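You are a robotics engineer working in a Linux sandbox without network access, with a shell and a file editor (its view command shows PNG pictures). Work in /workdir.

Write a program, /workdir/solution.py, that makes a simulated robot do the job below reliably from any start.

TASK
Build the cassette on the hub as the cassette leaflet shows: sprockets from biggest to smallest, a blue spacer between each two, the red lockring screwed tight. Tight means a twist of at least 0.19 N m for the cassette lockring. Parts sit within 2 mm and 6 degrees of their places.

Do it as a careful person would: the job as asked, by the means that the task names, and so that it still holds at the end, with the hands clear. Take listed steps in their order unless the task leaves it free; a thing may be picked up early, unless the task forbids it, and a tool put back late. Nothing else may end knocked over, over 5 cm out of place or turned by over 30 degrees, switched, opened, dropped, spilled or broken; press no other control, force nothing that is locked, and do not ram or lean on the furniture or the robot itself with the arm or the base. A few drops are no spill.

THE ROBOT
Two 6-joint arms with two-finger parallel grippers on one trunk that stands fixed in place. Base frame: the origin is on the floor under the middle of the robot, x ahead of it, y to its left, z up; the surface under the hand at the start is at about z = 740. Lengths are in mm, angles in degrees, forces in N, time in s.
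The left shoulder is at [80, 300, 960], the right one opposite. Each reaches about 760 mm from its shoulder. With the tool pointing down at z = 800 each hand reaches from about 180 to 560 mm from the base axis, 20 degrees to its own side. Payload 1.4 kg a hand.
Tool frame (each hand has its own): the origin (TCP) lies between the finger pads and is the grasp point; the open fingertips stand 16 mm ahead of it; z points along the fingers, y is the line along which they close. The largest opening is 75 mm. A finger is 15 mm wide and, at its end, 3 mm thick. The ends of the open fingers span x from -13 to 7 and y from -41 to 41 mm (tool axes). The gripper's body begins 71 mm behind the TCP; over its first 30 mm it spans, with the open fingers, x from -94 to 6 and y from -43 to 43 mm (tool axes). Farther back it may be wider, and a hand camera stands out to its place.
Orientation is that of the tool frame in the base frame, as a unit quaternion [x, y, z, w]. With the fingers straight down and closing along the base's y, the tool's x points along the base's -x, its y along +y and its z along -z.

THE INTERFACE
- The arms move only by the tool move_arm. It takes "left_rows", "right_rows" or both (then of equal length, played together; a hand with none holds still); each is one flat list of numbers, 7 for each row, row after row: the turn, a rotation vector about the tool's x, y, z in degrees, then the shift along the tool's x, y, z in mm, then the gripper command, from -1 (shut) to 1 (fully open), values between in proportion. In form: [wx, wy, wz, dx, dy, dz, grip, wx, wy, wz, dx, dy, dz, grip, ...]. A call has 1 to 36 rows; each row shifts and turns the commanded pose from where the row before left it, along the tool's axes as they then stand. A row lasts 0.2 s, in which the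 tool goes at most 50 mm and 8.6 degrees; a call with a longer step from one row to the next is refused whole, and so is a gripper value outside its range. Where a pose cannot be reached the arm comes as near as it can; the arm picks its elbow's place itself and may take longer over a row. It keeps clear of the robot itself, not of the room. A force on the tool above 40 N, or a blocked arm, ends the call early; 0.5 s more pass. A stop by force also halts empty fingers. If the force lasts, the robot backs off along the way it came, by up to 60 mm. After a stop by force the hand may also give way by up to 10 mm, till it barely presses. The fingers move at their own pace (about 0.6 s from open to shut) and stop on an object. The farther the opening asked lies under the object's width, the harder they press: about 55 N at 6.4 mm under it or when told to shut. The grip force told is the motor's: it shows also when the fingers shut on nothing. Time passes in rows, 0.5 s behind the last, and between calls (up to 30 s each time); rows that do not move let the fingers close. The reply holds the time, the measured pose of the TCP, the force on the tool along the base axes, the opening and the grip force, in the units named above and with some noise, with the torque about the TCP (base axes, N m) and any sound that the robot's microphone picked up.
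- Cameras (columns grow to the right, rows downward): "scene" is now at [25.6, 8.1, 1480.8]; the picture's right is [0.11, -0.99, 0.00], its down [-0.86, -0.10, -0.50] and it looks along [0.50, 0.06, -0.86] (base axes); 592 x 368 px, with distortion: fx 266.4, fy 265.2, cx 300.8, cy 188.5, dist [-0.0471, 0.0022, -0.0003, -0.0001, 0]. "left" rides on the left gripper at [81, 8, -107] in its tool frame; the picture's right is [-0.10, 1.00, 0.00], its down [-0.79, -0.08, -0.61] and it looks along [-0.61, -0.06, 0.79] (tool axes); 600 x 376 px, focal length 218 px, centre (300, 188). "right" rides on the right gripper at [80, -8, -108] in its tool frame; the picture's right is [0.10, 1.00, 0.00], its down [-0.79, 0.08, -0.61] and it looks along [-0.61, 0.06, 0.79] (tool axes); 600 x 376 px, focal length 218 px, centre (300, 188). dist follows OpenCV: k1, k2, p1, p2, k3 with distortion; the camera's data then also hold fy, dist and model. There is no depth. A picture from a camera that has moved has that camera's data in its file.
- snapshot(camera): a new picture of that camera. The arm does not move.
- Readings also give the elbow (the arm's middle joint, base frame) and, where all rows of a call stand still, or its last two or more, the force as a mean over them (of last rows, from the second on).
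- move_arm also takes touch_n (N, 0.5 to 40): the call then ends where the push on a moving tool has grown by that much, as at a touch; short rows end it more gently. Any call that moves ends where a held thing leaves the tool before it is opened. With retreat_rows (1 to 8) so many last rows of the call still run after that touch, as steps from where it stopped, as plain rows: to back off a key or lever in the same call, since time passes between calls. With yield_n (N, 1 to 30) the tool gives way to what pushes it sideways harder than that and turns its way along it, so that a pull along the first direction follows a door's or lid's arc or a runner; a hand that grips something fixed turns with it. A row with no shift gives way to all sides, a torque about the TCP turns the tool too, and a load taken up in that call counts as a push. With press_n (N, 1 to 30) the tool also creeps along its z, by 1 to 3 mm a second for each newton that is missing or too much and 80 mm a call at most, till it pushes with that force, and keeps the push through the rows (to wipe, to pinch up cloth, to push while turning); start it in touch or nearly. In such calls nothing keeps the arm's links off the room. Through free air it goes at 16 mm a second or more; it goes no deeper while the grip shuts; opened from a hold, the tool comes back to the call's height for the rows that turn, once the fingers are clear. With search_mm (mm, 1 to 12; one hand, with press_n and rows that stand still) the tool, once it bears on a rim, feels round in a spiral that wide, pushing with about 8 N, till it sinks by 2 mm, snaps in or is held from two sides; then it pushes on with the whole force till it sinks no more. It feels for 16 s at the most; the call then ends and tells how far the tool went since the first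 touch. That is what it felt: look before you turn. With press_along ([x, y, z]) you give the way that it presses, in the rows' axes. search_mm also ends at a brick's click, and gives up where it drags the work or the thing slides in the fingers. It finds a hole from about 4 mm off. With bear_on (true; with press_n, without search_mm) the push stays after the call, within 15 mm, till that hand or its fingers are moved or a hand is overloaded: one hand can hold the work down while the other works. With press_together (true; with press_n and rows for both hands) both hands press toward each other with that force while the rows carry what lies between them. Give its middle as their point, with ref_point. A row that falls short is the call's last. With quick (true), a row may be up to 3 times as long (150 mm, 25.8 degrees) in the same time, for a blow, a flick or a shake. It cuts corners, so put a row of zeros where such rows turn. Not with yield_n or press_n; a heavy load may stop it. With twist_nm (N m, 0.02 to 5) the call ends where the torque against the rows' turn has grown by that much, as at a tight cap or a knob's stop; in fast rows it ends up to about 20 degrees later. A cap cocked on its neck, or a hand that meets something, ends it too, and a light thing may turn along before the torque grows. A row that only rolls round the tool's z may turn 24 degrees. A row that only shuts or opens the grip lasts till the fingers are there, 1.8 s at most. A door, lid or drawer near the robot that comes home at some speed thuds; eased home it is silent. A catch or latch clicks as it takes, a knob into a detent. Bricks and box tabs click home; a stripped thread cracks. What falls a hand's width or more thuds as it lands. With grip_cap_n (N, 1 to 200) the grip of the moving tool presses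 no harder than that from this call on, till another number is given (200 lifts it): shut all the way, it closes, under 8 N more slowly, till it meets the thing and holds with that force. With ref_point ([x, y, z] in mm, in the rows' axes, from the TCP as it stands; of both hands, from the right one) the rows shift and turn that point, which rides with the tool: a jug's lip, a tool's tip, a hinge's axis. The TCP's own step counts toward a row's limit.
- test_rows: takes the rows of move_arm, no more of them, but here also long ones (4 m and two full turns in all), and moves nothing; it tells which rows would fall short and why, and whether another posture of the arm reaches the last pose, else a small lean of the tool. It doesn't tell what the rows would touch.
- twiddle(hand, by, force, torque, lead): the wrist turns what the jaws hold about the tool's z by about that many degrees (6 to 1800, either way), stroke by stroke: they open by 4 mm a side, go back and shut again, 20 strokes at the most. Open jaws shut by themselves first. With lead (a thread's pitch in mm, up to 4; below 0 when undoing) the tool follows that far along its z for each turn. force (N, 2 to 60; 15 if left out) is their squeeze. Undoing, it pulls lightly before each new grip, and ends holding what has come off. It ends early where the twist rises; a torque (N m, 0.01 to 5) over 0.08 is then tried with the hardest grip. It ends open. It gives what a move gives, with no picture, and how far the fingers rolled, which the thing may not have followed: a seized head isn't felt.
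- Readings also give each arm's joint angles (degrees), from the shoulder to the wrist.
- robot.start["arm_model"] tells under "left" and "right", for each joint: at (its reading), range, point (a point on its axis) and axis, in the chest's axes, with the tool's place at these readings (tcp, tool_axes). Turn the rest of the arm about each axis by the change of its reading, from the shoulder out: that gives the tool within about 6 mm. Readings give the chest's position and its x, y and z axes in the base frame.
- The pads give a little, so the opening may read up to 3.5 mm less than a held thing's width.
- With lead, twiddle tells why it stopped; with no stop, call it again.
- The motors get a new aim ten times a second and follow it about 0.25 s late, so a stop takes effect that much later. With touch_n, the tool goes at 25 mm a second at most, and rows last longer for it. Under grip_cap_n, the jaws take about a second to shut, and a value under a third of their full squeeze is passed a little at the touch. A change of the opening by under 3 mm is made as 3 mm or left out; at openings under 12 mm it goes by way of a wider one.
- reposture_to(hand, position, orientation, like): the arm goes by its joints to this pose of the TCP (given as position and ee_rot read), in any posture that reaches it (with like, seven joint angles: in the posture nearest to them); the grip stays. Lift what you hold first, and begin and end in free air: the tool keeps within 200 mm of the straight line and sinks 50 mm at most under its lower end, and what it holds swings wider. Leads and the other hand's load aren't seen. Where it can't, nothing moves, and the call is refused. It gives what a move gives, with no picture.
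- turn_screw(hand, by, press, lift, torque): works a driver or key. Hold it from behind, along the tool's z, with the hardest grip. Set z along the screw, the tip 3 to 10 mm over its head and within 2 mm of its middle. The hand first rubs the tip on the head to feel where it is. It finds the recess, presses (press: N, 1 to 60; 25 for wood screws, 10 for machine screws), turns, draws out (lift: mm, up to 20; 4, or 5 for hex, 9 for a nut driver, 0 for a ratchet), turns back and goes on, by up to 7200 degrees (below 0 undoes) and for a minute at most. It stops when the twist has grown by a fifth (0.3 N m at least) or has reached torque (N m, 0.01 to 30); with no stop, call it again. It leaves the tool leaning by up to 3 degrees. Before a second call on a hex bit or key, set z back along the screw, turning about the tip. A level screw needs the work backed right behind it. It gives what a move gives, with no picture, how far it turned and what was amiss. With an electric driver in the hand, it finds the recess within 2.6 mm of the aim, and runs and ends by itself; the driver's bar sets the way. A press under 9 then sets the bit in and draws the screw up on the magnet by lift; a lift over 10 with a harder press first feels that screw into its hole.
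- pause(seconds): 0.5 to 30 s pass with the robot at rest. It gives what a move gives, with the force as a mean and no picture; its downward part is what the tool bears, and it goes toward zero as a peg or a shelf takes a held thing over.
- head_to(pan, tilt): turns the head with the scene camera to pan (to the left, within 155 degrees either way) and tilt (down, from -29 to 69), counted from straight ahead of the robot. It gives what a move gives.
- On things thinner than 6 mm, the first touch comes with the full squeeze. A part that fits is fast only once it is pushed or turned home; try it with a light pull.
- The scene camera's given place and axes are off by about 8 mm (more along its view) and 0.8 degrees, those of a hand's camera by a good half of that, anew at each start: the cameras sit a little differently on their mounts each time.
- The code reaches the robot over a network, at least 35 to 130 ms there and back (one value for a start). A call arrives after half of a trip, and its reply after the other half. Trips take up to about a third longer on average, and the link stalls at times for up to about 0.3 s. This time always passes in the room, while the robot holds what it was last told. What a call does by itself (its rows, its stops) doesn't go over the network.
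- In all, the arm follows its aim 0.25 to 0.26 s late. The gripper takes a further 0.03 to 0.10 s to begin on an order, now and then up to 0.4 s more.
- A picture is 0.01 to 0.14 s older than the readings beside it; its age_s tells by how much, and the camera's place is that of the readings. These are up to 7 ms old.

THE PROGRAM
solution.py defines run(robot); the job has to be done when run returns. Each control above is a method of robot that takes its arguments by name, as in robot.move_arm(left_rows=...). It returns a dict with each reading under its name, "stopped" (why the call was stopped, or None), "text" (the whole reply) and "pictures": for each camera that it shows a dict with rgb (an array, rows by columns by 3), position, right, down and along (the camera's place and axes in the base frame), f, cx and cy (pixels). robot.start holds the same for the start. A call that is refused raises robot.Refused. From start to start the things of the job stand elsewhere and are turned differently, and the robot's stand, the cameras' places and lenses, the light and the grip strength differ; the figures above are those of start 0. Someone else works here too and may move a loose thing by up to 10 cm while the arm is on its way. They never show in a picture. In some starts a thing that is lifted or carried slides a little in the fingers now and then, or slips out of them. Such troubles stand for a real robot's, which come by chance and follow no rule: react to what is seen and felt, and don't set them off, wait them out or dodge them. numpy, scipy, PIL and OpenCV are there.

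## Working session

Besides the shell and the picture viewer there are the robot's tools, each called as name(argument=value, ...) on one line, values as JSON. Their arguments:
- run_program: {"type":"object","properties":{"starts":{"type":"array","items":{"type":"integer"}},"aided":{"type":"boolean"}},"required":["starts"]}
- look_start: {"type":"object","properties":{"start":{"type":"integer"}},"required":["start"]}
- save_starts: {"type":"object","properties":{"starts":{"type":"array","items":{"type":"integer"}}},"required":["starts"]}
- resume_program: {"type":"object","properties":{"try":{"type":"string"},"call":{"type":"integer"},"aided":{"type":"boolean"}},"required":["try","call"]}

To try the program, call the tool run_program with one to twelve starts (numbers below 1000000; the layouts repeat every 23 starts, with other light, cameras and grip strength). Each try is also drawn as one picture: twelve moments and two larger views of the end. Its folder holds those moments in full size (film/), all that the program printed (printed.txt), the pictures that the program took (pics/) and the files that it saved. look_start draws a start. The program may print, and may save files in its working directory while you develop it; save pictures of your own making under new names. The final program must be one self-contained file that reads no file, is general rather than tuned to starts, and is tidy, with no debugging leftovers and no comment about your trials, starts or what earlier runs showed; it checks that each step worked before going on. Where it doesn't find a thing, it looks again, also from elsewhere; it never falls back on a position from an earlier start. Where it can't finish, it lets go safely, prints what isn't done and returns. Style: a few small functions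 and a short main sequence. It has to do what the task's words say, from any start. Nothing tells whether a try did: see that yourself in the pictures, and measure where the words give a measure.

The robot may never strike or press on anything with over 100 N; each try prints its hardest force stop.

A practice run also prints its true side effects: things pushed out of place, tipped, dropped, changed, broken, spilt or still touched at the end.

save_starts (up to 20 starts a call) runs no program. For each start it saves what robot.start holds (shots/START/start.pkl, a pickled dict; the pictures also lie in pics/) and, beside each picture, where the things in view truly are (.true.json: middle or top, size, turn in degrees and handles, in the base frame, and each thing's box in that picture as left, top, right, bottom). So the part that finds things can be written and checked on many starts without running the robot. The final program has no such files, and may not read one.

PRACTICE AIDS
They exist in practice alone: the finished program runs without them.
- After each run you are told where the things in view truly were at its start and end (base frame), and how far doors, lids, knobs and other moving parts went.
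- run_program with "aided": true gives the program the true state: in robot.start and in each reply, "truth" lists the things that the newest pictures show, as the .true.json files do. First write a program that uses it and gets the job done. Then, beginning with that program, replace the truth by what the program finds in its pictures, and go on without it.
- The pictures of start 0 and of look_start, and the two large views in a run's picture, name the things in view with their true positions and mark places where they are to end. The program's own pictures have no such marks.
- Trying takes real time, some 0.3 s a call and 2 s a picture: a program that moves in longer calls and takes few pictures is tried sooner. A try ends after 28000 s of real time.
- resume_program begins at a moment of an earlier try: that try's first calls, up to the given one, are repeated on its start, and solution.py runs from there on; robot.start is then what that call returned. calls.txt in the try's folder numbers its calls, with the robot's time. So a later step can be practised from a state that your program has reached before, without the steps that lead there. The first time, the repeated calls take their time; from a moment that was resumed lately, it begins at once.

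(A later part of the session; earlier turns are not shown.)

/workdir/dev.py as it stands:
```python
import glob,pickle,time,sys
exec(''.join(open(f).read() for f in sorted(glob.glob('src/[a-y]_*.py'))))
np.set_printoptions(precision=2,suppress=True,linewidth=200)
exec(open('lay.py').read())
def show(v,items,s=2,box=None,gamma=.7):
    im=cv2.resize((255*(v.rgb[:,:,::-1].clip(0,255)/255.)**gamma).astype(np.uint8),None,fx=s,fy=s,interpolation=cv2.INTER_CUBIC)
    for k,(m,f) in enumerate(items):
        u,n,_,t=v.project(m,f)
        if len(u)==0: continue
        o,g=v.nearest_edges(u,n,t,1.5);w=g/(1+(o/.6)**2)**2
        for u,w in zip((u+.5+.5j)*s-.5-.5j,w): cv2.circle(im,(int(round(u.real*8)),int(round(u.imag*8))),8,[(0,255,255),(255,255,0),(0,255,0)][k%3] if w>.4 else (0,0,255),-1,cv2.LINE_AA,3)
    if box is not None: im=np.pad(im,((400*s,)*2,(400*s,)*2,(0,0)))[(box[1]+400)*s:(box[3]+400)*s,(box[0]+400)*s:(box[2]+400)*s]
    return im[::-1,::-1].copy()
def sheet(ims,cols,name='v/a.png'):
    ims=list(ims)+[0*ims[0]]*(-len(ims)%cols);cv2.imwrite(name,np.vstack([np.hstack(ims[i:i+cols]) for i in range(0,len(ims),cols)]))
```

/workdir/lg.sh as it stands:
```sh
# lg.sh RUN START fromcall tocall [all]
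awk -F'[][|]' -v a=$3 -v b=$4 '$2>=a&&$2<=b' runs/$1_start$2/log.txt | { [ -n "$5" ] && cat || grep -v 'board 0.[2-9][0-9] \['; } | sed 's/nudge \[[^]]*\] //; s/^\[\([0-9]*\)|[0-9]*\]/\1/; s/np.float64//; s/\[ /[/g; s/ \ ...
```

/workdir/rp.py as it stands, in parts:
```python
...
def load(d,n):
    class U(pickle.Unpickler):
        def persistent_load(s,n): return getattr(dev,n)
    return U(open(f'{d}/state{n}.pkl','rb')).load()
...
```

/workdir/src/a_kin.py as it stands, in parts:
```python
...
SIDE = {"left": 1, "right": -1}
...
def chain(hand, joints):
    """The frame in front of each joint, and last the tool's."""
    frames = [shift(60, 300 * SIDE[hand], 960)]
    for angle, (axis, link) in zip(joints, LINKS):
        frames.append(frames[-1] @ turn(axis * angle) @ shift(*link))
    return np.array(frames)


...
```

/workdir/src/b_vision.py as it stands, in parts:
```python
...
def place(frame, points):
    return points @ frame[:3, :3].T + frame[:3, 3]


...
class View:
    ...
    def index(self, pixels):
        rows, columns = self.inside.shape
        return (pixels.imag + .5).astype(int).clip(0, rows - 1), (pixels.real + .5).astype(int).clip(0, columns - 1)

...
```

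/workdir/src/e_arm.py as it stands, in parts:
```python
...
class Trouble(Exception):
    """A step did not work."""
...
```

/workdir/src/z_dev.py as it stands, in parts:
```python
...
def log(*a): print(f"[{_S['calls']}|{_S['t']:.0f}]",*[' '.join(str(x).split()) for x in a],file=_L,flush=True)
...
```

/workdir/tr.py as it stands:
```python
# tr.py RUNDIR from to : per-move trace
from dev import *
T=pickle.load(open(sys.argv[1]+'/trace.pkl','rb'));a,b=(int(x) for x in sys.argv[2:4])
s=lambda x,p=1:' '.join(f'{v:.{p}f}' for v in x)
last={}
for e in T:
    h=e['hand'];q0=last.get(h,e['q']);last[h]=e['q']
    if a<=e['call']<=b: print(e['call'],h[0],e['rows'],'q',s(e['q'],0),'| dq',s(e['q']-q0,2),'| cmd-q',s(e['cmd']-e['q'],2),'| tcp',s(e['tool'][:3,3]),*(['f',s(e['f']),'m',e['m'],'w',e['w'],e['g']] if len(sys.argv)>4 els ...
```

run_program(starts=[136,137,139,141,142,144,148,151,152,154], aided=true)

```text
start 136: the program ran to its end; ended at 1623 s after 689 calls; force stops 0; side effects: none; picture: runs/039_start136/film.png
truly, at the start (base frame, mm): twenty-eight tooth sprocket middle [578.0, 233.0, 811.0], turned -85.0 degrees; cassette spacer middle [523.0, -18.0, 763.0], turned -85.0 degrees; twenty-five tooth sprocket middle [556.0, 480.0, 805.0], turned -85.0 degrees; cassette spacer middle [530.0, -92.0, 763.0], turned -85.0 degrees; twenty-three tooth sprocket middle [617.0, -225.0, 801.0], turned -85.0 degrees; cassette spacer middle [536.0, -167.0, 763.0], turned -85.0 degrees; twenty-one tooth sprocket middle [596.0, 16.0, 797.0], turned -85.0 degrees; cassette spacer middle [543.0, -242.0, 763.0], turned -85.0 degrees; nineteen tooth sprocket middle [567.0, 358.0, 793.0], turned -85.0 degrees; cassette spacer middle [448.0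, -24.0, 763.0], turned -85.0 degrees; seventeen tooth sprocket middle [607.0, -102.0, 789.0], turned -85.0 degrees; cassette spacer middle [455.0, -99.0, 763.0], turned -85.0 degrees; fifteen tooth sprocket middle [449.0, 396.0, 763.0], turned 20.0 degrees; cassette spacer middle [461.0, -174.0, 763.0], turned -85.0 degrees; fourteen tooth sprocket middle [441.0, 488.0, 763.0], turned 13.0 degrees; cassette spacer middle [468.0, -248.0, 763.0], turned -85.0 degrees
truly, at the end (base frame, mm): twenty-eight tooth sprocket middle [578.0, 233.0, 811.0], turned -85.0 degrees; cassette spacer middle [523.0, -18.0, 763.0], turned -85.0 degrees; twenty-five tooth sprocket middle [556.0, 480.0, 805.0], turned -85.0 degrees; cassette spacer middle [530.0, -92.0, 763.0], turned -85.0 degrees; twenty-three tooth sprocket middle [462.0, 108.0, 850.0], turned 155.0 degrees; cassette spacer middle [536.0, -167.0, 763.0], turned -85.0 degrees; twenty-one tooth sprocket middle [598.0, 16.0, 797.0], turned -101.0 degrees; cassette spacer middle [543.0, -242.0, 763.0], turned -85.0 degrees; nineteen tooth sprocket middle [462.0, 108.0, 852.0], turned -5.0 degrees; cassette spacer middle [448.0, -25.0, 763.0], turned -85.0 degrees; seventeen tooth sprocket middle [462.0, 109.0, 854.0], turned 75.0 degrees; cassette spacer middle [455.0, -99.0, 763.0], turned -85.0 degrees; fifteen tooth sprocket middle [558.0, 49.0, 763.0], turned 90.0 degrees; cassette spacer middle [461.0, -174.0, 763.0], turned -85.0 degrees; fourteen tooth sprocket middle [441.0, 488.0, 763.0], turned 13.0 degrees; cassette spacer middle [468.0, -248.0, 763.0], turned -85.0 degrees
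23-tooth sprocket: injected
23-tooth sprocket: it is stuck
19-tooth sprocket: injected
17-tooth sprocket: injected
17-tooth sprocket: it is not where it should be
17-tooth sprocket: the left hand has no free way
17-tooth sprocket: the left arm's move ended early (stopped in row 16 (left hand): the held thing left the tool; the commanded pose is now the measured one)
17-tooth sprocket: it doesn't go onto the hub
17-tooth sprocket: it doesn't go onto the hub
15-tooth sprocket: injected
15-tooth sprocket: it is not where it should be
15-tooth sprocket: it is not where it should be
15-tooth sprocket: it is not where it should be
15-tooth sprocket: the fingers missed it
15-tooth sprocket: no hand reaches it
15-tooth sprocket: no hand reaches it
15-tooth sprocket: it could not be fitted
The cassette is built and its lockring is tight.

start 137: the program ran to its end; ended at 1186 s after 497 calls; force stops 0; side effects: none; picture: runs/039_start137/film.png
truly, at the start (base frame, mm): twenty-eight tooth sprocket middle [601.0, 26.0, 811.0], turned -95.0 degrees; cassette spacer middle [504.0, -211.0, 763.0], turned -95.0 degrees; twenty-five tooth sprocket middle [623.0, 273.0, 805.0], turned -95.0 degrees; cassette spacer middle [497.0, -286.0, 763.0], turned -95.0 degrees; twenty-three tooth sprocket middle [561.0, -431.0, 801.0], turned -95.0 degrees; cassette spacer middle [491.0, -361.0, 763.0], turned -95.0 degrees; twenty-one tooth sprocket middle [582.0, -191.0, 797.0], turned -95.0 degrees; cassette spacer middle [484.0, -435.0, 763.0], turned -95.0 degrees; nineteen tooth sprocket middle [613.0, 151.0, 793.0], turned -95.0 degrees; cassette spacer middle [429.0, -205.0, 763.0], turned -95.0 degrees; seventeen tooth sprocket middle [572.0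, -309.0, 789.0], turned -95.0 degrees; cassette spacer middle [423.0, -279.0, 763.0], turned -95.0 degrees; fifteen tooth sprocket middle [503.0, 209.0, 763.0], turned 10.0 degrees; cassette spacer middle [416.0, -354.0, 763.0], turned -95.0 degrees; fourteen tooth sprocket middle [512.0, 301.0, 763.0], turned 3.0 degrees; cassette spacer middle [409.0, -429.0, 763.0], turned -95.0 degrees
truly, at the end (base frame, mm): twenty-eight tooth sprocket middle [601.0, 26.0, 811.0], turned -95.0 degrees; cassette spacer middle [504.0, -211.0, 763.0], turned -95.0 degrees; twenty-five tooth sprocket middle [623.0, 273.0, 805.0], turned -95.0 degrees; cassette spacer middle [497.0, -286.0, 763.0], turned -95.0 degrees; twenty-three tooth sprocket middle [561.0, -431.0, 801.0], turned -95.0 degrees; cassette spacer middle [491.0, -361.0, 763.0], turned -95.0 degrees; twenty-one tooth sprocket middle [582.0, -191.0, 797.0], turned -95.0 degrees; cassette spacer middle [466.0, -77.0, 855.0], turned -30.0 degrees; nineteen tooth sprocket middle [466.0, -76.0, 852.0], turned 25.0 degrees; cassette spacer middle [429.0, -205.0, 763.0], turned -95.0 degrees; seventeen tooth sprocket middle [572.0, -309.0, 789.0], turned -95.0 degrees; cassette spacer middle [423.0, -279.0, 763.0], turned -95.0 degrees; fifteen tooth sprocket middle [503.0, 209.0, 763.0], turned 10.0 degrees; fourteen tooth sprocket middle [512.0, 301.0, 763.0], turned 3.0 degrees; cassette spacer middle [409.0, -429.0, 763.0], turned -95.0 degrees; thirteen tooth sprocket middle [495.0, 120.0, 763.0], turned -4.0 degrees
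spacer 3: injected
19-tooth sprocket: injected
spacer 8: injected
lockring: injected
lockring: it is not where it should be
lockring: no hand reaches it
lockring: no hand reaches it
lockring: no hand reaches it
lockring: no hand reaches it
lockring: no hand reaches it
lockring: it could not be fitted
The cassette is built and its lockring is tight.

start 139: the program ran to its end; ended at 1290 s after 570 calls; force stops 0; side effects: none; picture: runs/039_start139/film.png
truly, at the start (base frame, mm): twenty-eight tooth sprocket middle [559.0, 131.0, 811.0], turned -87.0 degrees; cassette spacer middle [494.0, -116.0, 763.0], turned -87.0 degrees; twenty-five tooth sprocket middle [548.0, 379.0, 805.0], turned -87.0 degrees; cassette spacer middle [497.0, -191.0, 763.0], turned -87.0 degrees; twenty-three tooth sprocket middle [579.0, -327.0, 801.0], turned -87.0 degrees; cassette spacer middle [500.0, -266.0, 763.0], turned -87.0 degrees; twenty-one tooth sprocket middle [568.0, -86.0, 797.0], turned -87.0 degrees; cassette spacer middle [504.0, -341.0, 763.0], turned -87.0 degrees; nineteen tooth sprocket middle [553.0, 257.0, 793.0], turned -87.0 degrees; cassette spacer middle [419.0, -120.0, 763.0], turned -87.0 degrees; seventeen tooth sprocket middle [574.0, -204.0, 789.0], turned -87.0 degrees; cassette spacer middle [422.0, -195.0, 763.0], turned -87.0 degrees; fifteen tooth sprocket middle [437.0, 300.0, 763.0], turned 18.0 degrees; cassette spacer middle [425.0, -270.0, 763.0], turned -87.0 degrees; fourteen tooth sprocket middle [433.0, 392.0, 763.0], turned 11.0 degrees; cassette spacer middle [429.0, -344.0, 763.0], turned -87.0 degrees
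truly, at the end (base frame, mm): twenty-eight tooth sprocket middle [559.0, 131.0, 811.0], turned -87.0 degrees; cassette spacer middle [494.0, -116.0, 763.0], turned -87.0 degrees; twenty-five tooth sprocket middle [455.0, 113.0, 771.0], turned 113.0 degrees; cassette spacer middle [497.0, -191.0, 763.0], turned -87.0 degrees; twenty-three tooth sprocket middle [579.0, -327.0, 801.0], turned -87.0 degrees; cassette spacer middle [500.0, -266.0, 763.0], turned -87.0 degrees; twenty-one tooth sprocket middle [568.0, -87.0, 797.0], turned -87.0 degrees; cassette spacer middle [504.0, -341.0, 763.0], turned -87.0 degrees; nineteen tooth sprocket middle [438.0, 11.0, 852.0], turned -8.0 degrees; cassette spacer middle [419.0, -120.0, 763.0], turned -87.0 degrees; seventeen tooth sprocket middle [438.0, 12.0, 854.0], turned 113.0 degrees; fifteen tooth sprocket middle [437.0, 300.0, 763.0], turned 18.0 degrees; cassette spacer middle [425.0, -270.0, 763.0], turned -87.0 degrees; fourteen tooth sprocket middle [433.0, 392.0, 763.0], turned 11.0 degrees; cassette spacer middle [429.0, -345.0, 763.0], turned -87.0 degrees; thirteen tooth sprocket middle [431.0, 214.0, 764.0], turned -1.0 degrees
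25-tooth sprocket: injected
25-tooth sprocket: the left hand has no free way
25-tooth sprocket: the left hand has no free way
25-tooth sprocket: the left hand has no free way
25-tooth sprocket: the left hand has no free way
25-tooth sprocket: the left hand has no free way
25-tooth sprocket: the left arm's move ended early (stopped in row 11 (left hand): the held thing left the tool; the commanded pose is now the measured one)
25-tooth sprocket: it could not be fitted
spacer 2: injected
19-tooth sprocket: injected
19-tooth sprocket: the fingers missed it
17-tooth sprocket: injected
17-tooth sprocket: it is not where it should be
17-tooth sprocket: it doesn't go onto the hub
17-tooth sprocket: it doesn't go onto the hub
The cassette is built and its lockring is tight.

start 141: the program ran to its end; ended at 807 s after 450 calls; force stops 0; side effects: none; picture: runs/039_start141/film.png
truly, at the start (base frame, mm): twenty-eight tooth sprocket middle [593.0, 159.0, 811.0], turned -93.0 degrees; cassette spacer middle [504.0, -81.0, 763.0], turned -93.0 degrees; twenty-five tooth sprocket middle [607.0, 407.0, 805.0], turned -93.0 degrees; cassette spacer middle [500.0, -155.0, 763.0], turned -93.0 degrees; twenty-three tooth sprocket middle [568.0, -299.0, 801.0], turned -93.0 degrees; cassette spacer middle [496.0, -230.0, 763.0], turned -93.0 degrees; twenty-one tooth sprocket middle [581.0, -58.0, 797.0], turned -93.0 degrees; cassette spacer middle [491.0, -305.0, 763.0], turned -93.0 degrees; nineteen tooth sprocket middle [600.0, 285.0, 793.0], turned -93.0 degrees; cassette spacer middle [429.0, -76.0, 763.0], turned -93.0 degrees; seventeen tooth sprocket middle [575.0, -176.0, 789.0], turned -93.0 degrees; cassette spacer middle [425.0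, -151.0, 763.0], turned -93.0 degrees; fifteen tooth sprocket middle [489.0, 340.0, 763.0], turned 12.0 degrees; cassette spacer middle [421.0, -226.0, 763.0], turned -93.0 degrees; fourteen tooth sprocket middle [494.0, 431.0, 763.0], turned 5.0 degrees; cassette spacer middle [417.0, -301.0, 763.0], turned -93.0 degrees
truly, at the end (base frame, mm): twenty-eight tooth sprocket middle [593.0, 159.0, 811.0], turned -93.0 degrees; twenty-five tooth sprocket middle [607.0, 407.0, 805.0], turned -93.0 degrees; cassette spacer middle [500.0, -155.0, 763.0], turned -93.0 degrees; twenty-three tooth sprocket middle [568.0, -299.0, 801.0], turned -93.0 degrees; cassette spacer middle [496.0, -230.0, 763.0], turned -93.0 degrees; twenty-one tooth sprocket middle [461.0, 53.0, 850.0], turned -173.0 degrees; cassette spacer middle [491.0, -305.0, 763.0], turned -93.0 degrees; nineteen tooth sprocket middle [600.0, 285.0, 793.0], turned -93.0 degrees; cassette spacer middle [429.0, -76.0, 763.0], turned -93.0 degrees; seventeen tooth sprocket middle [575.0, -176.0, 789.0], turned -93.0 degrees; cassette spacer middle [425.0, -151.0, 763.0], turned -93.0 degrees; fifteen tooth sprocket middle [461.0, 52.0, 855.0], turned -53.0 degrees; cassette spacer middle [421.0, -226.0, 763.0], turned -93.0 degrees; fourteen tooth sprocket middle [494.0, 431.0, 763.0], turned 5.0 degrees; cassette spacer middle [416.0, -301.0, 763.0], turned -93.0 degrees; thirteen tooth sprocket middle [484.0, 250.0, 763.0], turned -2.0 degrees
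21-tooth sprocket: injected
spacer 5: injected
spacer 5: it is not where it should be
15-tooth sprocket: injected
15-tooth sprocket: it doesn't go onto the hub
lockring: injected
The cassette is built and its lockring is tight.

start 142: the program ran to its end; ended at 709 s after 359 calls; force stops 0; side effects: none; picture: runs/039_start142/film.png
truly, at the start (base frame, mm): twenty-eight tooth sprocket middle [558.0, 98.0, 811.0], turned -92.0 degrees; cassette spacer middle [473.0, -144.0, 763.0], turned -92.0 degrees; twenty-five tooth sprocket middle [566.0, 346.0, 805.0], turned -92.0 degrees; cassette spacer middle [471.0, -219.0, 763.0], turned -92.0 degrees; twenty-three tooth sprocket middle [542.0, -361.0, 801.0], turned -92.0 degrees; cassette spacer middle [468.0, -294.0, 763.0], turned -92.0 degrees; twenty-one tooth sprocket middle [550.0, -120.0, 797.0], turned -92.0 degrees; cassette spacer middle [465.0, -369.0, 763.0], turned -92.0 degrees; nineteen tooth sprocket middle [562.0, 224.0, 793.0], turned -92.0 degrees; cassette spacer middle [398.0, -141.0, 763.0], turned -92.0 degrees; seventeen tooth sprocket middle [546.0, -238.0, 789.0], turned -92.0 degrees; cassette spacer middle [396.0, -216.0, 763.0], turned -92.0 degrees; fifteen tooth sprocket middle [450.0, 276.0, 763.0], turned 13.0 degrees; cassette spacer middle [393.0, -291.0, 763.0], turned -92.0 degrees; fourteen tooth sprocket middle [453.0, 368.0, 763.0], turned 6.0 degrees; cassette spacer middle [390.0, -366.0, 763.0], turned -92.0 degrees
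truly, at the end (base frame, mm): twenty-eight tooth sprocket middle [558.0, 98.0, 811.0], turned -92.0 degrees; cassette spacer middle [472.0, -144.0, 763.0], turned -95.0 degrees; twenty-five tooth sprocket middle [566.0, 346.0, 805.0], turned -92.0 degrees; twenty-three tooth sprocket middle [428.0, -11.0, 850.0], turned -172.0 degrees; cassette spacer middle [468.0, -294.0, 763.0], turned -92.0 degrees; twenty-one tooth sprocket middle [550.0, -120.0, 797.0], turned -92.0 degrees; cassette spacer middle [465.0, -369.0, 763.0], turned -92.0 degrees; nineteen tooth sprocket middle [562.0, 224.0, 793.0], turned -92.0 degrees; cassette spacer middle [398.0, -141.0, 763.0], turned -92.0 degrees; seventeen tooth sprocket middle [428.0, -11.0, 852.0], turned 107.0 degrees; cassette spacer middle [396.0, -216.0, 763.0], turned -92.0 degrees; fifteen tooth sprocket middle [450.0, 276.0, 763.0], turned 13.0 degrees; cassette spacer middle [393.0, -291.0, 763.0], turned -92.0 degrees; fourteen tooth sprocket middle [453.0, 368.0, 763.0], turned 6.0 degrees; cassette spacer middle [390.0, -366.0, 763.0], turned -92.0 degrees; thirteen tooth sprocket middle [428.0, -11.0, 857.0], turned 27.0 degrees
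23-tooth sprocket: injected
23-tooth sprocket: it is not where it should be
17-tooth sprocket: injected
spacer 6: injected
13-tooth sprocket: injected
The cassette is built and its lockring is tight.

start 144: the program ran to its end; ended at 1245 s after 557 calls; force stops 0; side effects: none; picture: runs/039_start144/film.png
truly, at the start (base frame, mm): twenty-eight tooth sprocket middle [554.0, 53.0, 811.0], turned -96.0 degrees; cassette spacer middle [452.0, -182.0, 763.0], turned -96.0 degrees; twenty-five tooth sprocket middle [582.0, 299.0, 805.0], turned -96.0 degrees; cassette spacer middle [443.0, -256.0, 763.0], turned -96.0 degrees; twenty-three tooth sprocket middle [503.0, -403.0, 801.0], turned -96.0 degrees; cassette spacer middle [435.0, -331.0, 763.0], turned -96.0 degrees; twenty-one tooth sprocket middle [530.0, -164.0, 797.0], turned -96.0 degrees; cassette spacer middle [427.0, -405.0, 763.0], turned -96.0 degrees; nineteen tooth sprocket middle [568.0, 178.0, 793.0], turned -96.0 degrees; cassette spacer middle [377.0, -174.0, 763.0], turned -96.0 degrees; seventeen tooth sprocket middle [517.0, -281.0, 789.0], turned -96.0 degrees; cassette spacer middle [369.0, -248.0, 763.0], turned -96.0 degrees; fifteen tooth sprocket middle [460.0, 238.0, 763.0], turned 9.0 degrees; cassette spacer middle [360.0, -323.0, 763.0], turned -96.0 degrees; fourteen tooth sprocket middle [471.0, 330.0, 763.0], turned 2.0 degrees; cassette spacer middle [352.0, -397.0, 763.0], turned -96.0 degrees
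truly, at the end (base frame, mm): twenty-eight tooth sprocket middle [416.0, -47.0, 850.0], turned -95.0 degrees; cassette spacer middle [451.0, -183.0, 763.0], turned -106.0 degrees; twenty-five tooth sprocket middle [582.0, 299.0, 805.0], turned -96.0 degrees; cassette spacer middle [443.0, -256.0, 763.0], turned -96.0 degrees; twenty-three tooth sprocket middle [503.0, -403.0, 801.0], turned -96.0 degrees; cassette spacer middle [435.0, -331.0, 763.0], turned -96.0 degrees; twenty-one tooth sprocket middle [530.0, -164.0, 797.0], turned -96.0 degrees; cassette spacer middle [425.0, -273.0, 762.0], turned -76.0 degrees; nineteen tooth sprocket middle [568.0, 178.0, 793.0], turned -96.0 degrees; cassette spacer middle [376.0, -174.0, 763.0], turned -93.0 degrees; seventeen tooth sprocket middle [416.0, -46.0, 852.0], turned 25.0 degrees; cassette spacer middle [416.0, -46.0, 854.0], turned 78.0 degrees; fifteen tooth sprocket middle [460.0, 238.0, 763.0], turned 9.0 degrees; cassette spacer middle [360.0, -323.0, 763.0], turned -96.0 degrees; fourteen tooth sprocket middle [471.0, 330.0, 763.0], turned 2.0 degrees; cassette spacer middle [352.0, -397.0, 763.0], turned -96.0 degrees
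28-tooth sprocket: injected
spacer 2: injected
spacer 2: no hand reaches it
spacer 2: no hand reaches it
spacer 2: no hand reaches it
spacer 2: no hand reaches it
spacer 2: no hand reaches it
spacer 2: no hand reaches it
spacer 2: it could not be fitted
17-tooth sprocket: injected
17-tooth sprocket: the fingers missed it
17-tooth sprocket: the right arm's move ended early (stopped in row 5 (right hand): the held thing left the tool; the commanded pose is now the measured one)
17-tooth sprocket: the right arm's move ended early (stopped in row 14 (right hand): the held thing left the tool; the commanded pose is now the measured one)
spacer 8: injected
The cassette is built and its lockring is tight.

start 148: the program ran to its end; ended at 887 s after 291 calls; force stops 0; side effects: none; picture: runs/039_start148/film.png
truly, at the start (base frame, mm): twenty-eight tooth sprocket middle [565.0, 98.0, 811.0], turned -92.0 degrees; cassette spacer middle [483.0, -145.0, 763.0], turned -92.0 degrees; twenty-five tooth sprocket middle [572.0, 346.0, 805.0], turned -92.0 degrees; cassette spacer middle [481.0, -220.0, 763.0], turned -92.0 degrees; twenty-three tooth sprocket middle [553.0, -361.0, 801.0], turned -92.0 degrees; cassette spacer middle [478.0, -295.0, 763.0], turned -92.0 degrees; twenty-one tooth sprocket middle [559.0, -120.0, 797.0], turned -92.0 degrees; cassette spacer middle [476.0, -370.0, 763.0], turned -92.0 degrees; nineteen tooth sprocket middle [569.0, 224.0, 793.0], turned -92.0 degrees; cassette spacer middle [408.0, -143.0, 763.0], turned -92.0 degrees; seventeen tooth sprocket middle [556.0, -238.0, 789.0], turned -92.0 degrees; cassette spacer middle [406.0, -218.0, 763.0], turned -92.0 degrees; fifteen tooth sprocket middle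 [456.0, 275.0, 763.0], turned 13.0 degrees; cassette spacer middle [404.0, -293.0, 763.0], turned -92.0 degrees; fourteen tooth sprocket middle [458.0, 367.0, 763.0], turned 6.0 degrees; cassette spacer middle [401.0, -368.0, 763.0], turned -92.0 degrees
truly, at the end (base frame, mm): twenty-eight tooth sprocket middle [565.0, 98.0, 811.0], turned -92.0 degrees; cassette spacer middle [484.0, -145.0, 763.0], turned -91.0 degrees; twenty-five tooth sprocket middle [572.0, 346.0, 805.0], turned -92.0 degrees; cassette spacer middle [481.0, -220.0, 763.0], turned -92.0 degrees; twenty-three tooth sprocket middle [553.0, -361.0, 801.0], turned -92.0 degrees; twenty-one tooth sprocket middle [559.0, -120.0, 797.0], turned -92.0 degrees; cassette spacer middle [324.0, -104.0, 741.0], turned 96.0 degrees; nineteen tooth sprocket middle [464.0, 66.0, 771.0], turned -40.0 degrees; cassette spacer middle [408.0, -143.0, 763.0], turned -92.0 degrees; seventeen tooth sprocket middle [556.0, -238.0, 789.0], turned -92.0 degrees; cassette spacer middle [406.0, -218.0, 763.0], turned -92.0 degrees; fifteen tooth sprocket middle [456.0, 275.0, 763.0], turned 13.0 degrees; cassette spacer middle [404.0, -293.0, 763.0], turned -92.0 degrees; fourteen tooth sprocket middle [436.0, -13.0, 853.0], turned 107.0 degrees; cassette spacer middle [401.0, -368.0, 763.0], turned -92.0 degrees; thirteen tooth sprocket middle [454.0, 185.0, 763.0], turned -1.0 degrees
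19-tooth sprocket: injected
19-tooth sprocket: it is nowhere to be seen
19-tooth sprocket: skip
19-tooth sprocket: skip
19-tooth sprocket: skip
19-tooth sprocket: skip
19-tooth sprocket: skip
19-tooth sprocket: it could not be fitted
spacer 7: injected
14-tooth sprocket: injected
spacer 8: injected
spacer 8: the right arm's move ended early (out of reach)
spacer 8: the right arm's move ended early (out of reach)
spacer 8: the right arm's move ended early (out of reach)
spacer 8: the right arm's move ended early (out of reach)
spacer 8: the right arm's move ended early (out of reach)
spacer 8: the right arm's move ended early (out of reach)
spacer 8: it could not be fitted
spacer 8: the right arm's move ended early (out of reach)
The cassette is built and its lockring is tight.

start 151: the program ran to its end; ended at 929 s after 417 calls; force stops 0; side effects: none; picture: runs/039_start151/film.png
truly, at the start (base frame, mm): twenty-eight tooth sprocket middle [522.0, 201.0, 811.0], turned -83.0 degrees; cassette spacer middle [476.0, -51.0, 763.0], turned -83.0 degrees; twenty-five tooth sprocket middle [493.0, 447.0, 805.0], turned -83.0 degrees; cassette spacer middle [485.0, -125.0, 763.0], turned -83.0 degrees; twenty-three tooth sprocket middle [577.0, -255.0, 801.0], turned -83.0 degrees; cassette spacer middle [494.0, -200.0, 763.0], turned -83.0 degrees; twenty-one tooth sprocket middle [548.0, -15.0, 797.0], turned -83.0 degrees; cassette spacer middle [503.0, -274.0, 763.0], turned -83.0 degrees; nineteen tooth sprocket middle [507.0, 326.0, 793.0], turned -83.0 degrees; cassette spacer middle [402.0, -60.0, 763.0], turned -83.0 degrees; seventeen tooth sprocket middle [562.0, -133.0, 789.0], turned -83.0 degrees; cassette spacer middle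 [410.0, -134.0, 763.0], turned -83.0 degrees; fifteen tooth sprocket middle [389.0, 360.0, 763.0], turned 22.0 degrees; cassette spacer middle [419.0, -209.0, 763.0], turned -83.0 degrees; fourteen tooth sprocket middle [378.0, 452.0, 763.0], turned 15.0 degrees; cassette spacer middle [428.0, -283.0, 763.0], turned -83.0 degrees
truly, at the end (base frame, mm): twenty-eight tooth sprocket middle [522.0, 201.0, 811.0], turned -83.0 degrees; cassette spacer middle [476.0, -51.0, 763.0], turned -83.0 degrees; twenty-five tooth sprocket middle [493.0, 447.0, 805.0], turned -83.0 degrees; cassette spacer middle [485.0, -125.0, 763.0], turned -83.0 degrees; twenty-three tooth sprocket middle [577.0, -255.0, 801.0], turned -83.0 degrees; cassette spacer middle [488.0, 127.0, 753.0], turned -69.0 degrees; twenty-one tooth sprocket middle [548.0, -15.0, 797.0], turned -83.0 degrees; cassette spacer middle [503.0, -274.0, 763.0], turned -83.0 degrees; nineteen tooth sprocket middle [507.0, 326.0, 793.0], turned -83.0 degrees; cassette spacer middle [401.0, -60.0, 763.0], turned -84.0 degrees; seventeen tooth sprocket middle [562.0, -133.0, 789.0], turned -83.0 degrees; fifteen tooth sprocket middle [402.0, 200.0, 767.0], turned 8.0 degrees; cassette spacer middle [419.0, -209.0, 763.0], turned -83.0 degrees; fourteen tooth sprocket middle [411.0, 73.0, 853.0], turned -42.0 degrees; cassette spacer middle [428.0, -283.0, 763.0], turned -83.0 degrees; thirteen tooth sprocket middle [399.0, 271.0, 763.0], turned 8.0 degrees
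spacer 2: injected
15-tooth sprocket: injected
15-tooth sprocket: it is nowhere to be seen
15-tooth sprocket: skip
15-tooth sprocket: skip
15-tooth sprocket: skip
15-tooth sprocket: skip
15-tooth sprocket: skip
15-tooth sprocket: it could not be fitted
spacer 7: injected
14-tooth sprocket: injected
14-tooth sprocket: it doesn't go onto the hub
The cassette is built and its lockring is tight.

start 152: the program ran to its end; ended at 677 s after 281 calls; force stops 0; side effects: none; picture: runs/039_start152/film.png
truly, at the start (base frame, mm): twenty-eight tooth sprocket middle [570.0, 111.0, 811.0], turned -95.0 degrees; cassette spacer middle [474.0, -126.0, 763.0], turned -95.0 degrees; twenty-five tooth sprocket middle [590.0, 359.0, 805.0], turned -95.0 degrees; cassette spacer middle [467.0, -201.0, 763.0], turned -95.0 degrees; twenty-three tooth sprocket middle [532.0, -346.0, 801.0], turned -95.0 degrees; cassette spacer middle [461.0, -275.0, 763.0], turned -95.0 degrees; twenty-one tooth sprocket middle [552.0, -106.0, 797.0], turned -95.0 degrees; cassette spacer middle [455.0, -350.0, 763.0], turned -95.0 degrees; nineteen tooth sprocket middle [580.0, 237.0, 793.0], turned -95.0 degrees; cassette spacer middle [399.0, -120.0, 763.0], turned -95.0 degrees; seventeen tooth sprocket middle [542.0, -223.0, 789.0], turned -95.0 degrees; cassette spacer middle [393.0, -195.0, 763.0], turned -95.0 degrees; fifteen tooth sprocket middle [471.0, 294.0, 763.0], turned 10.0 degrees; cassette spacer middle [386.0, -269.0, 763.0], turned -95.0 degrees; fourteen tooth sprocket middle [478.0, 386.0, 763.0], turned 3.0 degrees; cassette spacer middle [380.0, -344.0, 763.0], turned -95.0 degrees
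truly, at the end (base frame, mm): twenty-eight tooth sprocket middle [570.0, 111.0, 811.0], turned -95.0 degrees; cassette spacer middle [474.0, -126.0, 763.0], turned -95.0 degrees; twenty-five tooth sprocket middle [435.0, 9.0, 850.0], turned 25.0 degrees; cassette spacer middle [467.0, -201.0, 763.0], turned -95.0 degrees; twenty-three tooth sprocket middle [434.0, 8.0, 852.0], turned 105.0 degrees; cassette spacer middle [461.0, -275.0, 763.0], turned -95.0 degrees; twenty-one tooth sprocket middle [434.0, 8.0, 854.0], turned 105.0 degrees; cassette spacer middle [455.0, -350.0, 763.0], turned -95.0 degrees; nineteen tooth sprocket middle [580.0, 237.0, 793.0], turned -95.0 degrees; cassette spacer middle [399.0, -120.0, 763.0], turned -95.0 degrees; seventeen tooth sprocket middle [542.0, -223.0, 789.0], turned -95.0 degrees; cassette spacer middle [393.0, -195.0, 763.0], turned -95.0 degrees; fifteen tooth sprocket middle [471.0, 294.0, 763.0], turned 10.0 degrees; cassette spacer middle [386.0, -269.0, 763.0], turned -95.0 degrees; fourteen tooth sprocket middle [478.0, 386.0, 763.0], turned 3.0 degrees; cassette spacer middle [380.0, -344.0, 763.0], turned -95.0 degrees
25-tooth sprocket: injected
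23-tooth sprocket: injected
21-tooth sprocket: injected
13-tooth sprocket: injected
13-tooth sprocket: it is nowhere to be seen
13-tooth sprocket: skip
13-tooth sprocket: skip
13-tooth sprocket: skip
13-tooth sprocket: skip
13-tooth sprocket: skip
13-tooth sprocket: it could not be fitted
The cassette is built and its lockring is tight.

start 154: the program ran to its end; ended at 533 s after 254 calls; force stops 0; side effects: none; picture: runs/039_start154/film.png
truly, at the start (base frame, mm): twenty-eight tooth sprocket middle [579.0, 206.0, 811.0], turned -88.0 degrees; cassette spacer middle [513.0, -42.0, 763.0], turned -88.0 degrees; twenty-five tooth sprocket middle [569.0, 453.0, 805.0], turned -88.0 degrees; cassette spacer middle [516.0, -117.0, 763.0], turned -88.0 degrees; twenty-three tooth sprocket middle [598.0, -253.0, 801.0], turned -88.0 degrees; cassette spacer middle [519.0, -192.0, 763.0], turned -88.0 degrees; twenty-one tooth sprocket middle [588.0, -12.0, 797.0], turned -88.0 degrees; cassette spacer middle [522.0, -267.0, 763.0], turned -88.0 degrees; nineteen tooth sprocket middle [574.0, 332.0, 793.0], turned -88.0 degrees; cassette spacer middle [438.0, -45.0, 763.0], turned -88.0 degrees; seventeen tooth sprocket middle [593.0, -130.0, 789.0], turned -88.0 degrees; cassette spacer middle [441.0, -120.0, 763.0], turned -88.0 degrees; fifteen tooth sprocket middle [458.0, 375.0, 763.0], turned 17.0 degrees; cassette spacer middle [444.0, -195.0, 763.0], turned -88.0 degrees; fourteen tooth sprocket middle [454.0, 467.0, 763.0], turned 10.0 degrees; cassette spacer middle [447.0, -270.0, 763.0], turned -88.0 degrees
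truly, at the end (base frame, mm): twenty-eight tooth sprocket middle [457.0, 86.0, 850.0], turned -88.0 degrees; cassette spacer middle [513.0, -42.0, 763.0], turned -88.0 degrees; twenty-five tooth sprocket middle [569.0, 453.0, 805.0], turned -88.0 degrees; cassette spacer middle [516.0, -117.0, 763.0], turned -88.0 degrees; twenty-three tooth sprocket middle [598.0, -253.0, 801.0], turned -88.0 degrees; cassette spacer middle [459.0, 84.0, 883.0], turned -53.0 degrees; twenty-one tooth sprocket middle [588.0, -12.0, 797.0], turned -88.0 degrees; cassette spacer middle [522.0, -267.0, 763.0], turned -88.0 degrees; nineteen tooth sprocket middle [574.0, 332.0, 793.0], turned -88.0 degrees; cassette spacer middle [438.0, -45.0, 763.0], turned -88.0 degrees; seventeen tooth sprocket middle [593.0, -130.0, 789.0], turned -88.0 degrees; cassette spacer middle [458.0, 86.0, 852.0], turned -79.0 degrees; fifteen tooth sprocket middle [458.0, 375.0, 763.0], turned 17.0 degrees; cassette spacer middle [444.0, -195.0, 763.0], turned -88.0 degrees; fourteen tooth sprocket middle [455.0, 348.0, 765.0], turned -3.0 degrees; cassette spacer middle [447.0, -270.0, 763.0], turned -88.0 degrees
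28-tooth sprocket: injected
spacer 2: injected
spacer 7: injected
14-tooth sprocket: injected
14-tooth sprocket: the left hand has no free way
14-tooth sprocket: the left hand has no free way
14-tooth sprocket: the left hand has no free way
14-tooth sprocket: the left hand has no free way
14-tooth sprocket: the left hand has no free way
14-tooth sprocket: the left hand has no free way
14-tooth sprocket: it could not be fitted
The cassette is built and its lockring is tight.
```

```bash
cd /workdir; python3 - <<'E'
import glob,re
for d in sorted(glob.glob('runs/039_start*')):
    last=None;F=''
    for l in open(d+'/log.txt'):
        c=l[1:l.index('|')]
        if 'FOUND' in l: F=re.sub(r'\.\d*( |\])',r'\1',l.split('FOUND ')[1].strip()[5:]).replace('[ ','[')
        if 'TROUBLE' in l and 'injected' not in l and 'skip' not in l and 'could not' not in l:
            k=(l.split('TROUBLE ')[1][:8],'>'.join(re.findall(r"'(\w+)', \d+",l)[1:]).replace('_travel>',''),l.split('Trouble(')[-1][-26:-3])
            if k!=last: print(d[-3:],c,F,*k)
            last=k
E
```

```text
136 70 [-111 -152 817] [22 -46] 23-tooth take>lift_out 'it is stuck
136 266 [-94 -186 768] [-0 -22] 17-tooth take>see_part  not where it should be
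136 268 [-94 -186 768] [-0 -22] 17-tooth regroup>park_both>park>travel ft hand has no free way
136 315 [-94 -187 768] [-0 -22] 17-tooth carry>travel>follow>send s now the measured one)
136 408 [-107 -189 767 ] [-0 -21] 17-tooth put_on doesn't go onto the hub
136 564 [-95 -52 771] [3 31] 15-tooth take>see_part  not where it should be
136 601 [-95 -52 770] [3 31] 15-tooth carry>see_part  not where it should be
136 641 [-40 -182 762] [-16 -0] 15-tooth take 'the fingers missed it
136 665 [-35 -182 763] [-17 -0] 15-tooth take>reach_for_part 'no hand reaches it
137 305 [-22 -60 776] [-37 -1] lockring take>see_part  not where it should be
137 336 [-17 -68 770 ] [-32 -21] lockring take>reach_for_part 'no hand reaches it
139 66 [-96 -58 776] [2 25] 25-tooth carry>travel ft hand has no free way
139 178 [-90 -54 773] [12 18] 25-tooth carry>travel>follow>send s now the measured one)
139 305 [-78 82 762] [13 -0] 19-tooth take 'the fingers missed it
139 425 [-123 -114 889] [27 -3] 17-tooth pinch>see_part  not where it should be
139 498 [-125 -113 885 ] [-6 -8 ] 17-tooth put_on doesn't go onto the hub
141 161 [-76 -232 759] [-2 25] spacer 5 put_on>thread_on>see_part  not where it should be
141 314 [-114 173 763 ] [0 -0] 15-tooth put_on doesn't go onto the hub
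142 32  23-tooth carry>see_part  not where it should be
144 110 [-109 -226 759] [-14 9] spacer 2 take>reach_for_part 'no hand reaches it
144 301 [-83 -171 769 ] [16 -19] 17-tooth take 'the fingers missed it
144 340 [-84 -177 768] [11 -20] 17-tooth take>lift_out>follow>send s now the measured one)
144 382 [-85 -188 766] [1 -22 ] 17-tooth carry>travel>follow>send s now the measured one)
148 80  19-tooth regroup>_loc>locate t is nowhere to be seen
148 278 [-236 -209 741] [1 -0] spacer 8 take>settle>glide>follow>send ed early (out of reach)
148 280 [-236 -209 741] [1 -0] spacer 8 regroup>free_hands>withdraw>glide>follow>send ed early (out of reach)
148 290 [-236 -209 741] [1 -0] spacer 8 withdraw>glide>follow>send ed early (out of reach)
151 177 [16 -329 752] [16 -3] 15-tooth regroup>_loc>locate t is nowhere to be seen
151 355 [-125 -115 885] [4 -15] 14-tooth put_on doesn't go onto the hub
152 280 [49 104 763] [23 14] 13-tooth regroup>_loc>locate t is nowhere to be seen
154 226 [-125 -114 852 ] [0 -2] 14-tooth regroup>_surv>survey>calibrate>travel ft hand has no free way
```

```bash
cd /workdir && sh lg.sh 039 148 268 282 | cut -c1-230; grep '!!' runs/039_start148/log.txt | tail -2 | cut -c1-420; python3 tr.py runs/039_start148 272 282; echo; sh lg.sh 039 154 212 228 all | cut -c1-120; python3 tr.py runs/039_start154 214 228; echo; sh lg.sh 039 139 58 67| cut -c1-150;  python3 tr.py runs/039_start139 62 67
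```

```text
268 LIES (array([-69., -237., 767.]), -91.0, 0) (array([-70., -312., 766.]), -92.0, 0) (array([-231., -202., 743.]), 96.0, 0) (array([-145., -313., 765.]), -92.
268 travel r rise 0 10
269 travel l rise 0 23
271 sighting 0.45 [-236.1 -207.7 741.3] [1.8 -1.1]
271 travel l rise 0 21
272 travel r rise 0 21
274 FOUND 0.59 [-236.2 -209.9 741.9] [1.8 -0.5]
274 travel r rise 0 13
274 plan right [-30. 0.] depth 0.8 [43.2 23.5 121. 16.4 -22.3 54.4] cost -9 -20.0
276 part 0.57 at [-236.6 -209. 741.4] tilt [-0. 0.1] phase 10.0
276 TRUE ([324.0, -104.0, 741.0], 96.0, 0)
277 !! move_arm ["right hand out of reach, approached as far as the arm can: row 3 (row 3: the arm would meet the robot's body; short by 3.0 mm and 0.0 degrees)
278 TROUBLE spacer 8 [('fit_part', 1374), ('take', 1008), ('settle', 575), ('glide', 569), ('follow', 552), ('send', 540)] Trouble("the right arm's move ended e
278 == regroup spacer 8
279 !! move_arm ["right hand out of reach, approached as far as the arm can: row 1 (row 1: the arm would meet the robot's body; short by 7.0 mm and 0.0 degrees)
280 TROUBLE spacer 8 [('_reg', 1535), ('regroup', 1385), ('free_hands', 1364), ('withdraw', 1343), ('glide', 569), ('follow', 552), ('send', 540)] Trouble("the 
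280 == regroup spacer 8
281 !! move_arm ["right hand out of reach, approached as far as the arm can: row 1 (row 1: the arm would meet the robot's body; short by 7.0 mm and 0.0 degrees)
282 TROUBLE spacer 8 [('_reg', 1535), ('regroup', 1385), ('free_hands', 1364), ('withdraw', 1343), ('glide', 569), ('follow', 552), ('send', 540)] Trouble("the 
282 == regroup spacer 8
[287|878] !! move_arm ["right hand out of reach, approached as far as the arm can: row 1 (row 1: the arm would meet the robot's body; short by 7.0 mm and 0.0 degrees)"]
[289|880] !! move_arm ["right hand out of reach, approached as far as the arm can: row 1 (row 1: the arm would meet the robot's body; short by 9.0 mm and 0.0 degrees)"]
272 l 21 q 23 0 100 66 2 -1 | dq 60.39 -42.26 65.78 -28.22 5.09 -23.33 | cmd-q 0.54 0.42 0.64 -0.95 -0.20 0.00 | tcp -256.9 311.8 940.0
273 r 21 q 37 22 101 57 1 -20 | dq 63.83 18.84 3.55 -7.19 1.26 -21.12 | cmd-q 0.51 0.34 -0.15 -0.12 -0.12 -0.25 | tcp -253.3 -244.2 831.5
275 r 13 q 44 17 120 24 -22 55 | dq 6.62 -4.87 19.40 -32.64 -23.25 74.36 | cmd-q 0.22 -0.39 0.29 -0.29 -0.57 0.21 | tcp -243.9 -208.7 790.3
278 r 4 q 44 19 121 20 -24 55 | dq 0.65 2.56 1.25 -3.64 -1.09 0.40 | cmd-q 0.59 3.25 0.92 -3.98 -1.40 0.26 | tcp -245.5 -210.0 775.6
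280 r 6 q 44 19 121 21 -24 55 | dq -0.05 -0.06 -0.06 0.28 0.02 -0.01 | cmd-q 3.47 -8.60 -1.02 10.01 -1.28 3.67 | tcp -245.7 -210.4 776.0
282 r 6 q 44 19 121 21 -23 55 | dq -0.06 0.02 -0.04 0.07 0.14 -0.16 | cmd-q 3.48 -8.66 -1.08 10.23 -1.39 3.81 | tcp -245.8 -210.5 775.9

212 lifted [-0.4 -0.8 28.5] 61.2
213 pic213 l board 0.61 [-0.4 0.5 -0.7] hub 0.00 FAIL [0.1 0.2 0.8]
213 part 0.58 at [-114.8 265. 791.2] tilt [0.4 -0.1] phase 18.2 inhand [2.4 0. 12.7] [0.1 0.1 0.]
213 TRUE ([453.0, 466.0, 791.0], 10.0, 0)
213 == carry 14-tooth sprocket
213 travel l rise 20 19
217 INJECT [-120.3 146.6 862.3]
217 TROUBLE 14-tooth sprocket [('fit_part', 1376), ('carry', 1097), ('_travel', 1513), ('_drop', 1510)] Trouble('injecte
217 == regroup 14-tooth sprocket
219 grip (14.0,) -> 14.0 0.0 q [8. 26. 86. 51. -1. 2.]
221 travel l rise 0 10
222 travel l rise 0 6
224 travel l rise 0 9
226 TROUBLE 14-tooth sprocket [('_reg', 1535), ('regroup', 1390), ('_surv', 1538), ('survey', 875), ('<genexpr>', 875), 
226 == regroup 14-tooth sprocket
226 travel l rise 0 11
227 travel l rise 0 6
214 l 7 q 8 26 85 51 -1 2 | dq -16.27 -10.94 3.60 7.60 -0.95 1.38 | cmd-q -0.06 -1.27 0.75 0.21 -0.17 0.66 | tcp -118.2 147.4 860.5
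215 l 2 q 7 26 85 51 -1 2 | dq -0.17 -0.29 -0.01 0.26 0.13 0.08 | cmd-q 0.10 -0.98 0.75 -0.06 -0.29 0.58 | tcp -118.8 146.7 862.3
216 l 4 q 7 26 85 52 -1 2 | dq -0.02 -0.10 0.14 0.20 0.01 0.11 | cmd-q 0.12 -0.88 0.61 -0.26 -0.30 0.48 | tcp -120.3 146.6 862.3
218 l 1 q 7 26 86 51 -1 2 | dq 0.07 -0.04 0.21 -0.17 -0.00 -0.04 | cmd-q -0.04 -0.00 -0.21 0.13 0.01 0.09 | tcp -120.8 147.0 861.7
219 l 2 q 8 26 86 51 -1 2 | dq 0.05 0.01 -0.01 0.00 0.00 -0.07 | cmd-q -0.02 -0.05 0.01 -0.04 0.01 0.11 | tcp -120.7 147.3 861.7
220 l 6 q 8 21 83 59 -1 2 | dq 0.16 -4.42 -2.50 7.37 0.01 0.05 | cmd-q 0.21 -1.01 -0.53 0.38 -0.02 0.47 | tcp -131.8 147.5 898.6
221 l 2 q 8 20 82 61 -1 2 | dq -0.12 -1.15 -1.44 2.59 0.03 -0.12 | cmd-q 0.13 -0.34 -1.49 1.13 0.07 0.16 | tcp -134.0 146.5 911.5
222 l 10 q 29 -5 104 64 -0 -0 | dq 21.26 -25.10 21.88 2.25 0.99 -2.46 | cmd-q 0.52 -0.59 0.50 0.36 -0.30 0.51 | tcp -266.8 230.9 940.7
223 l 6 q 16 5 92 66 -0 -1 | dq -12.81 10.11 -11.85 2.12 -0.17 -0.98 | cmd-q -0.13 0.82 -0.88 0.47 -0.15 0.13 | tcp -201.9 185.5 948.3
225 l 9 q -2 13 94 60 -11 41 | dq -18.25 8.11 1.89 -5.87 -10.64 42.45 | cmd-q -0.32 0.68 -0.32 -0.41 -0.26 0.52 | tcp -171.4 86.9 898.3
227 l 11 q 29 -5 104 64 -0 -0 | dq 31.23 -18.03 9.86 3.79 10.67 -41.32 | cmd-q 0.37 -0.64 0.42 0.34 0.33 -0.34 | tcp -266.9 231.4 940.4
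228 l 6 q 16 5 91 66 -1 -1 | dq -12.75 9.93 -12.16 2.73 -0.16 -1.12 | cmd-q -0.45 0.86 -0.63 -0.12 0.32 -0.08 | tcp -203.0 186.2 949.9

58 part 0.76 at [-97. -59.8 776.2] tilt [3.1 25.4] phase -8.9
58 TRUE ([465.0, 69.0, 776.0], 64.0, 26)
60 settle l 2 [1. -0. -0.4] lag [0. -0.1 0. -1.3 -0. -0.8]
61 part 0.76 at [-97. -59.7 776.2] tilt [3.1 25.4] phase -8.9
61 TRUE ([465.0, 69.0, 776.0], 64.0, 26)
62 pressed [-0.3 -0.8 -0.1 -2.7 2.1 2.2]
64 grip (0, 22) -> 38.3 17.3 q [-15. 44. 86. 45. -25. -93.]
65 lifted [-1.2 -0.9 31.4] 38.2
66 part 0.72 at [-97.4 -57.8 804.3] tilt [3.7 25.8] phase -6.0 inhand [2. -33.7 15.2] [0. 0.3 -2.6]
66 TRUE ([464.0, 70.0, 804.0], 67.0, 27)
66 == carry 25-tooth sprocket
66 TROUBLE 25-tooth sprocket [('fit_part', 1376), ('carry', 1097), ('_travel', 1512), ('travel', 823)] Trouble('the left hand has no free way')
66 == regroup 25-tooth sprocket
62 l 5 q -15 44 86 45 -25 -93 | dq -0.35 0.50 0.11 -0.06 0.76 -0.04 | cmd-q -0.17 1.79 0.84 1.41 2.53 0.09 | tcp -129.5 -41.1 785.6
63 l 2 q -15 44 86 45 -25 -93 | dq 0.08 0.10 -0.12 -0.13 0.46 0.05 | cmd-q -0.13 1.13 0.77 1.04 2.52 0.05 | tcp -128.0 -39.9 784.5
64 l 2 q -15 44 86 45 -25 -93 | dq 0.01 0.01 -0.10 -0.34 0.21 0.19 | cmd-q -0.06 1.23 0.74 1.26 2.74 -0.08 | tcp -126.2 -39.9 784.5
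65 l 9 q -15 40 85 51 -25 -93 | dq -0.03 -3.95 -1.35 5.74 -0.39 0.05 | cmd-q 0.04 -1.44 -0.56 0.36 -0.42 0.04 | tcp -127.4 -40.8 816.0
67 l 3 q -15 42 85 48 -25 -93 | dq -0.06 2.28 0.56 -2.54 -0.06 -0.07 | cmd-q -0.03 0.31 0.42 -0.93 -0.77 0.01 | tcp -128.4 -40.5 798.3
```

```bash
cd /workdir && cat > t24.py <<'E'
from rp import *
np.set_printoptions(precision=0)
for d in sorted(glob.glob('runs/0[123]*_start*')):
    if not os.path.exists(d+'/trace.pkl'): continue
    T=pickle.load(open(d+'/trace.pkl','rb'))
    for e in T:
        if "robot's body" in e.get('text',''):
            F=chain(e['hand'],e['q']);print(d[5:],e['hand'][0],e['q'],'wrist',F[3][:3,3],'cam',place(F[6],np.array([90,0,-117])),'tcp',F[6][:3,3],'back',place(F[6],np.array([-95,0,-60])));break
C=[]
for d in sorted(glob.glob('runs/03[2479]*_start*')):
    for e in pickle.load(open(d+'/trace.pkl','rb')):
        if 'out of reach' not in e['text']: C.append(place(chain(e['hand'],e['q'])[6],np.array([90,0,-117]))*(1,SIDE[e['hand']],1))
C=np.array(C)
for z in range(800,1100,40):
    print(z,[int(C[m,0].min()) if (m:=(abs(C[:,2]-z)<20)&(abs(C[:,1]-y)<40)).any() else 0 for y in range(-80,481,80)])
E
python3 t24.py; sh lg.sh 039 148 40 80 | grep -E "sighting|FOUND|LIES" | cut -c1-100
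```

```text
024_start0 r [ 71.  44. 118. -60. -84.  98.] wrist [153. -33. 911.] cam [255. 154. 886.] tcp [349.  40. 890.] back [269. -38. 897.]
039_start148 r [ 44.  19. 121.  20. -24.  55.] wrist [ 251. -113. 1014.] cam [181. -69. 835.] tcp [314. -99. 778.] back [ 363. -117.  877.]
800 [0, 0, 331, 314, 299, 303, 0, 619]
840 [0, 387, 183, 243, 272, 258, 295, 437]
880 [0, 285, 290, 245, 245, 254, 251, 344]
920 [0, 312, 285, 271, 227, 244, 250, 343]
960 [313, 295, 280, 288, 240, 255, 304, 0]
1000 [291, 292, 282, 274, 293, 261, 182, 0]
1040 [0, 300, 305, 223, 172, 183, 111, 361]
1080 [0, 306, 318, 315, 221, 158, 157, 0]
50 LIES (array([-122., -92., 884.]), -4.0, 72)
53 sighting 0.28 [90.2 -30. 748.2] [8.9 6.5]
56 sighting 0.24 [50.6 106.7 759.7] [-2.4 0.7]
59 sighting 0.32 [79.3 -61.1 743.] [17.6 1.2]
62 sighting 0.23 [-122.6 -108.7 894.7] [-3.8 -3.1]
65 sighting 0.32 [53.4 232. 755.6] [0.8 -8.]
68 sighting 0.32 [-116.6 -79.3 767.] [-0.3 2.3]
71 sighting 0.25 [-47.9 -193.6 752.9] [1.2 15.3]
74 sighting 0.31 [-102.6 -131.3 796.4] [30.3 -30.5]
77 sighting 0.30 [62.1 238. 749.1] [13.5 -13.1]
80 sighting 0.31 [16. -337.8 752.9] [-5.5 0.4]
```

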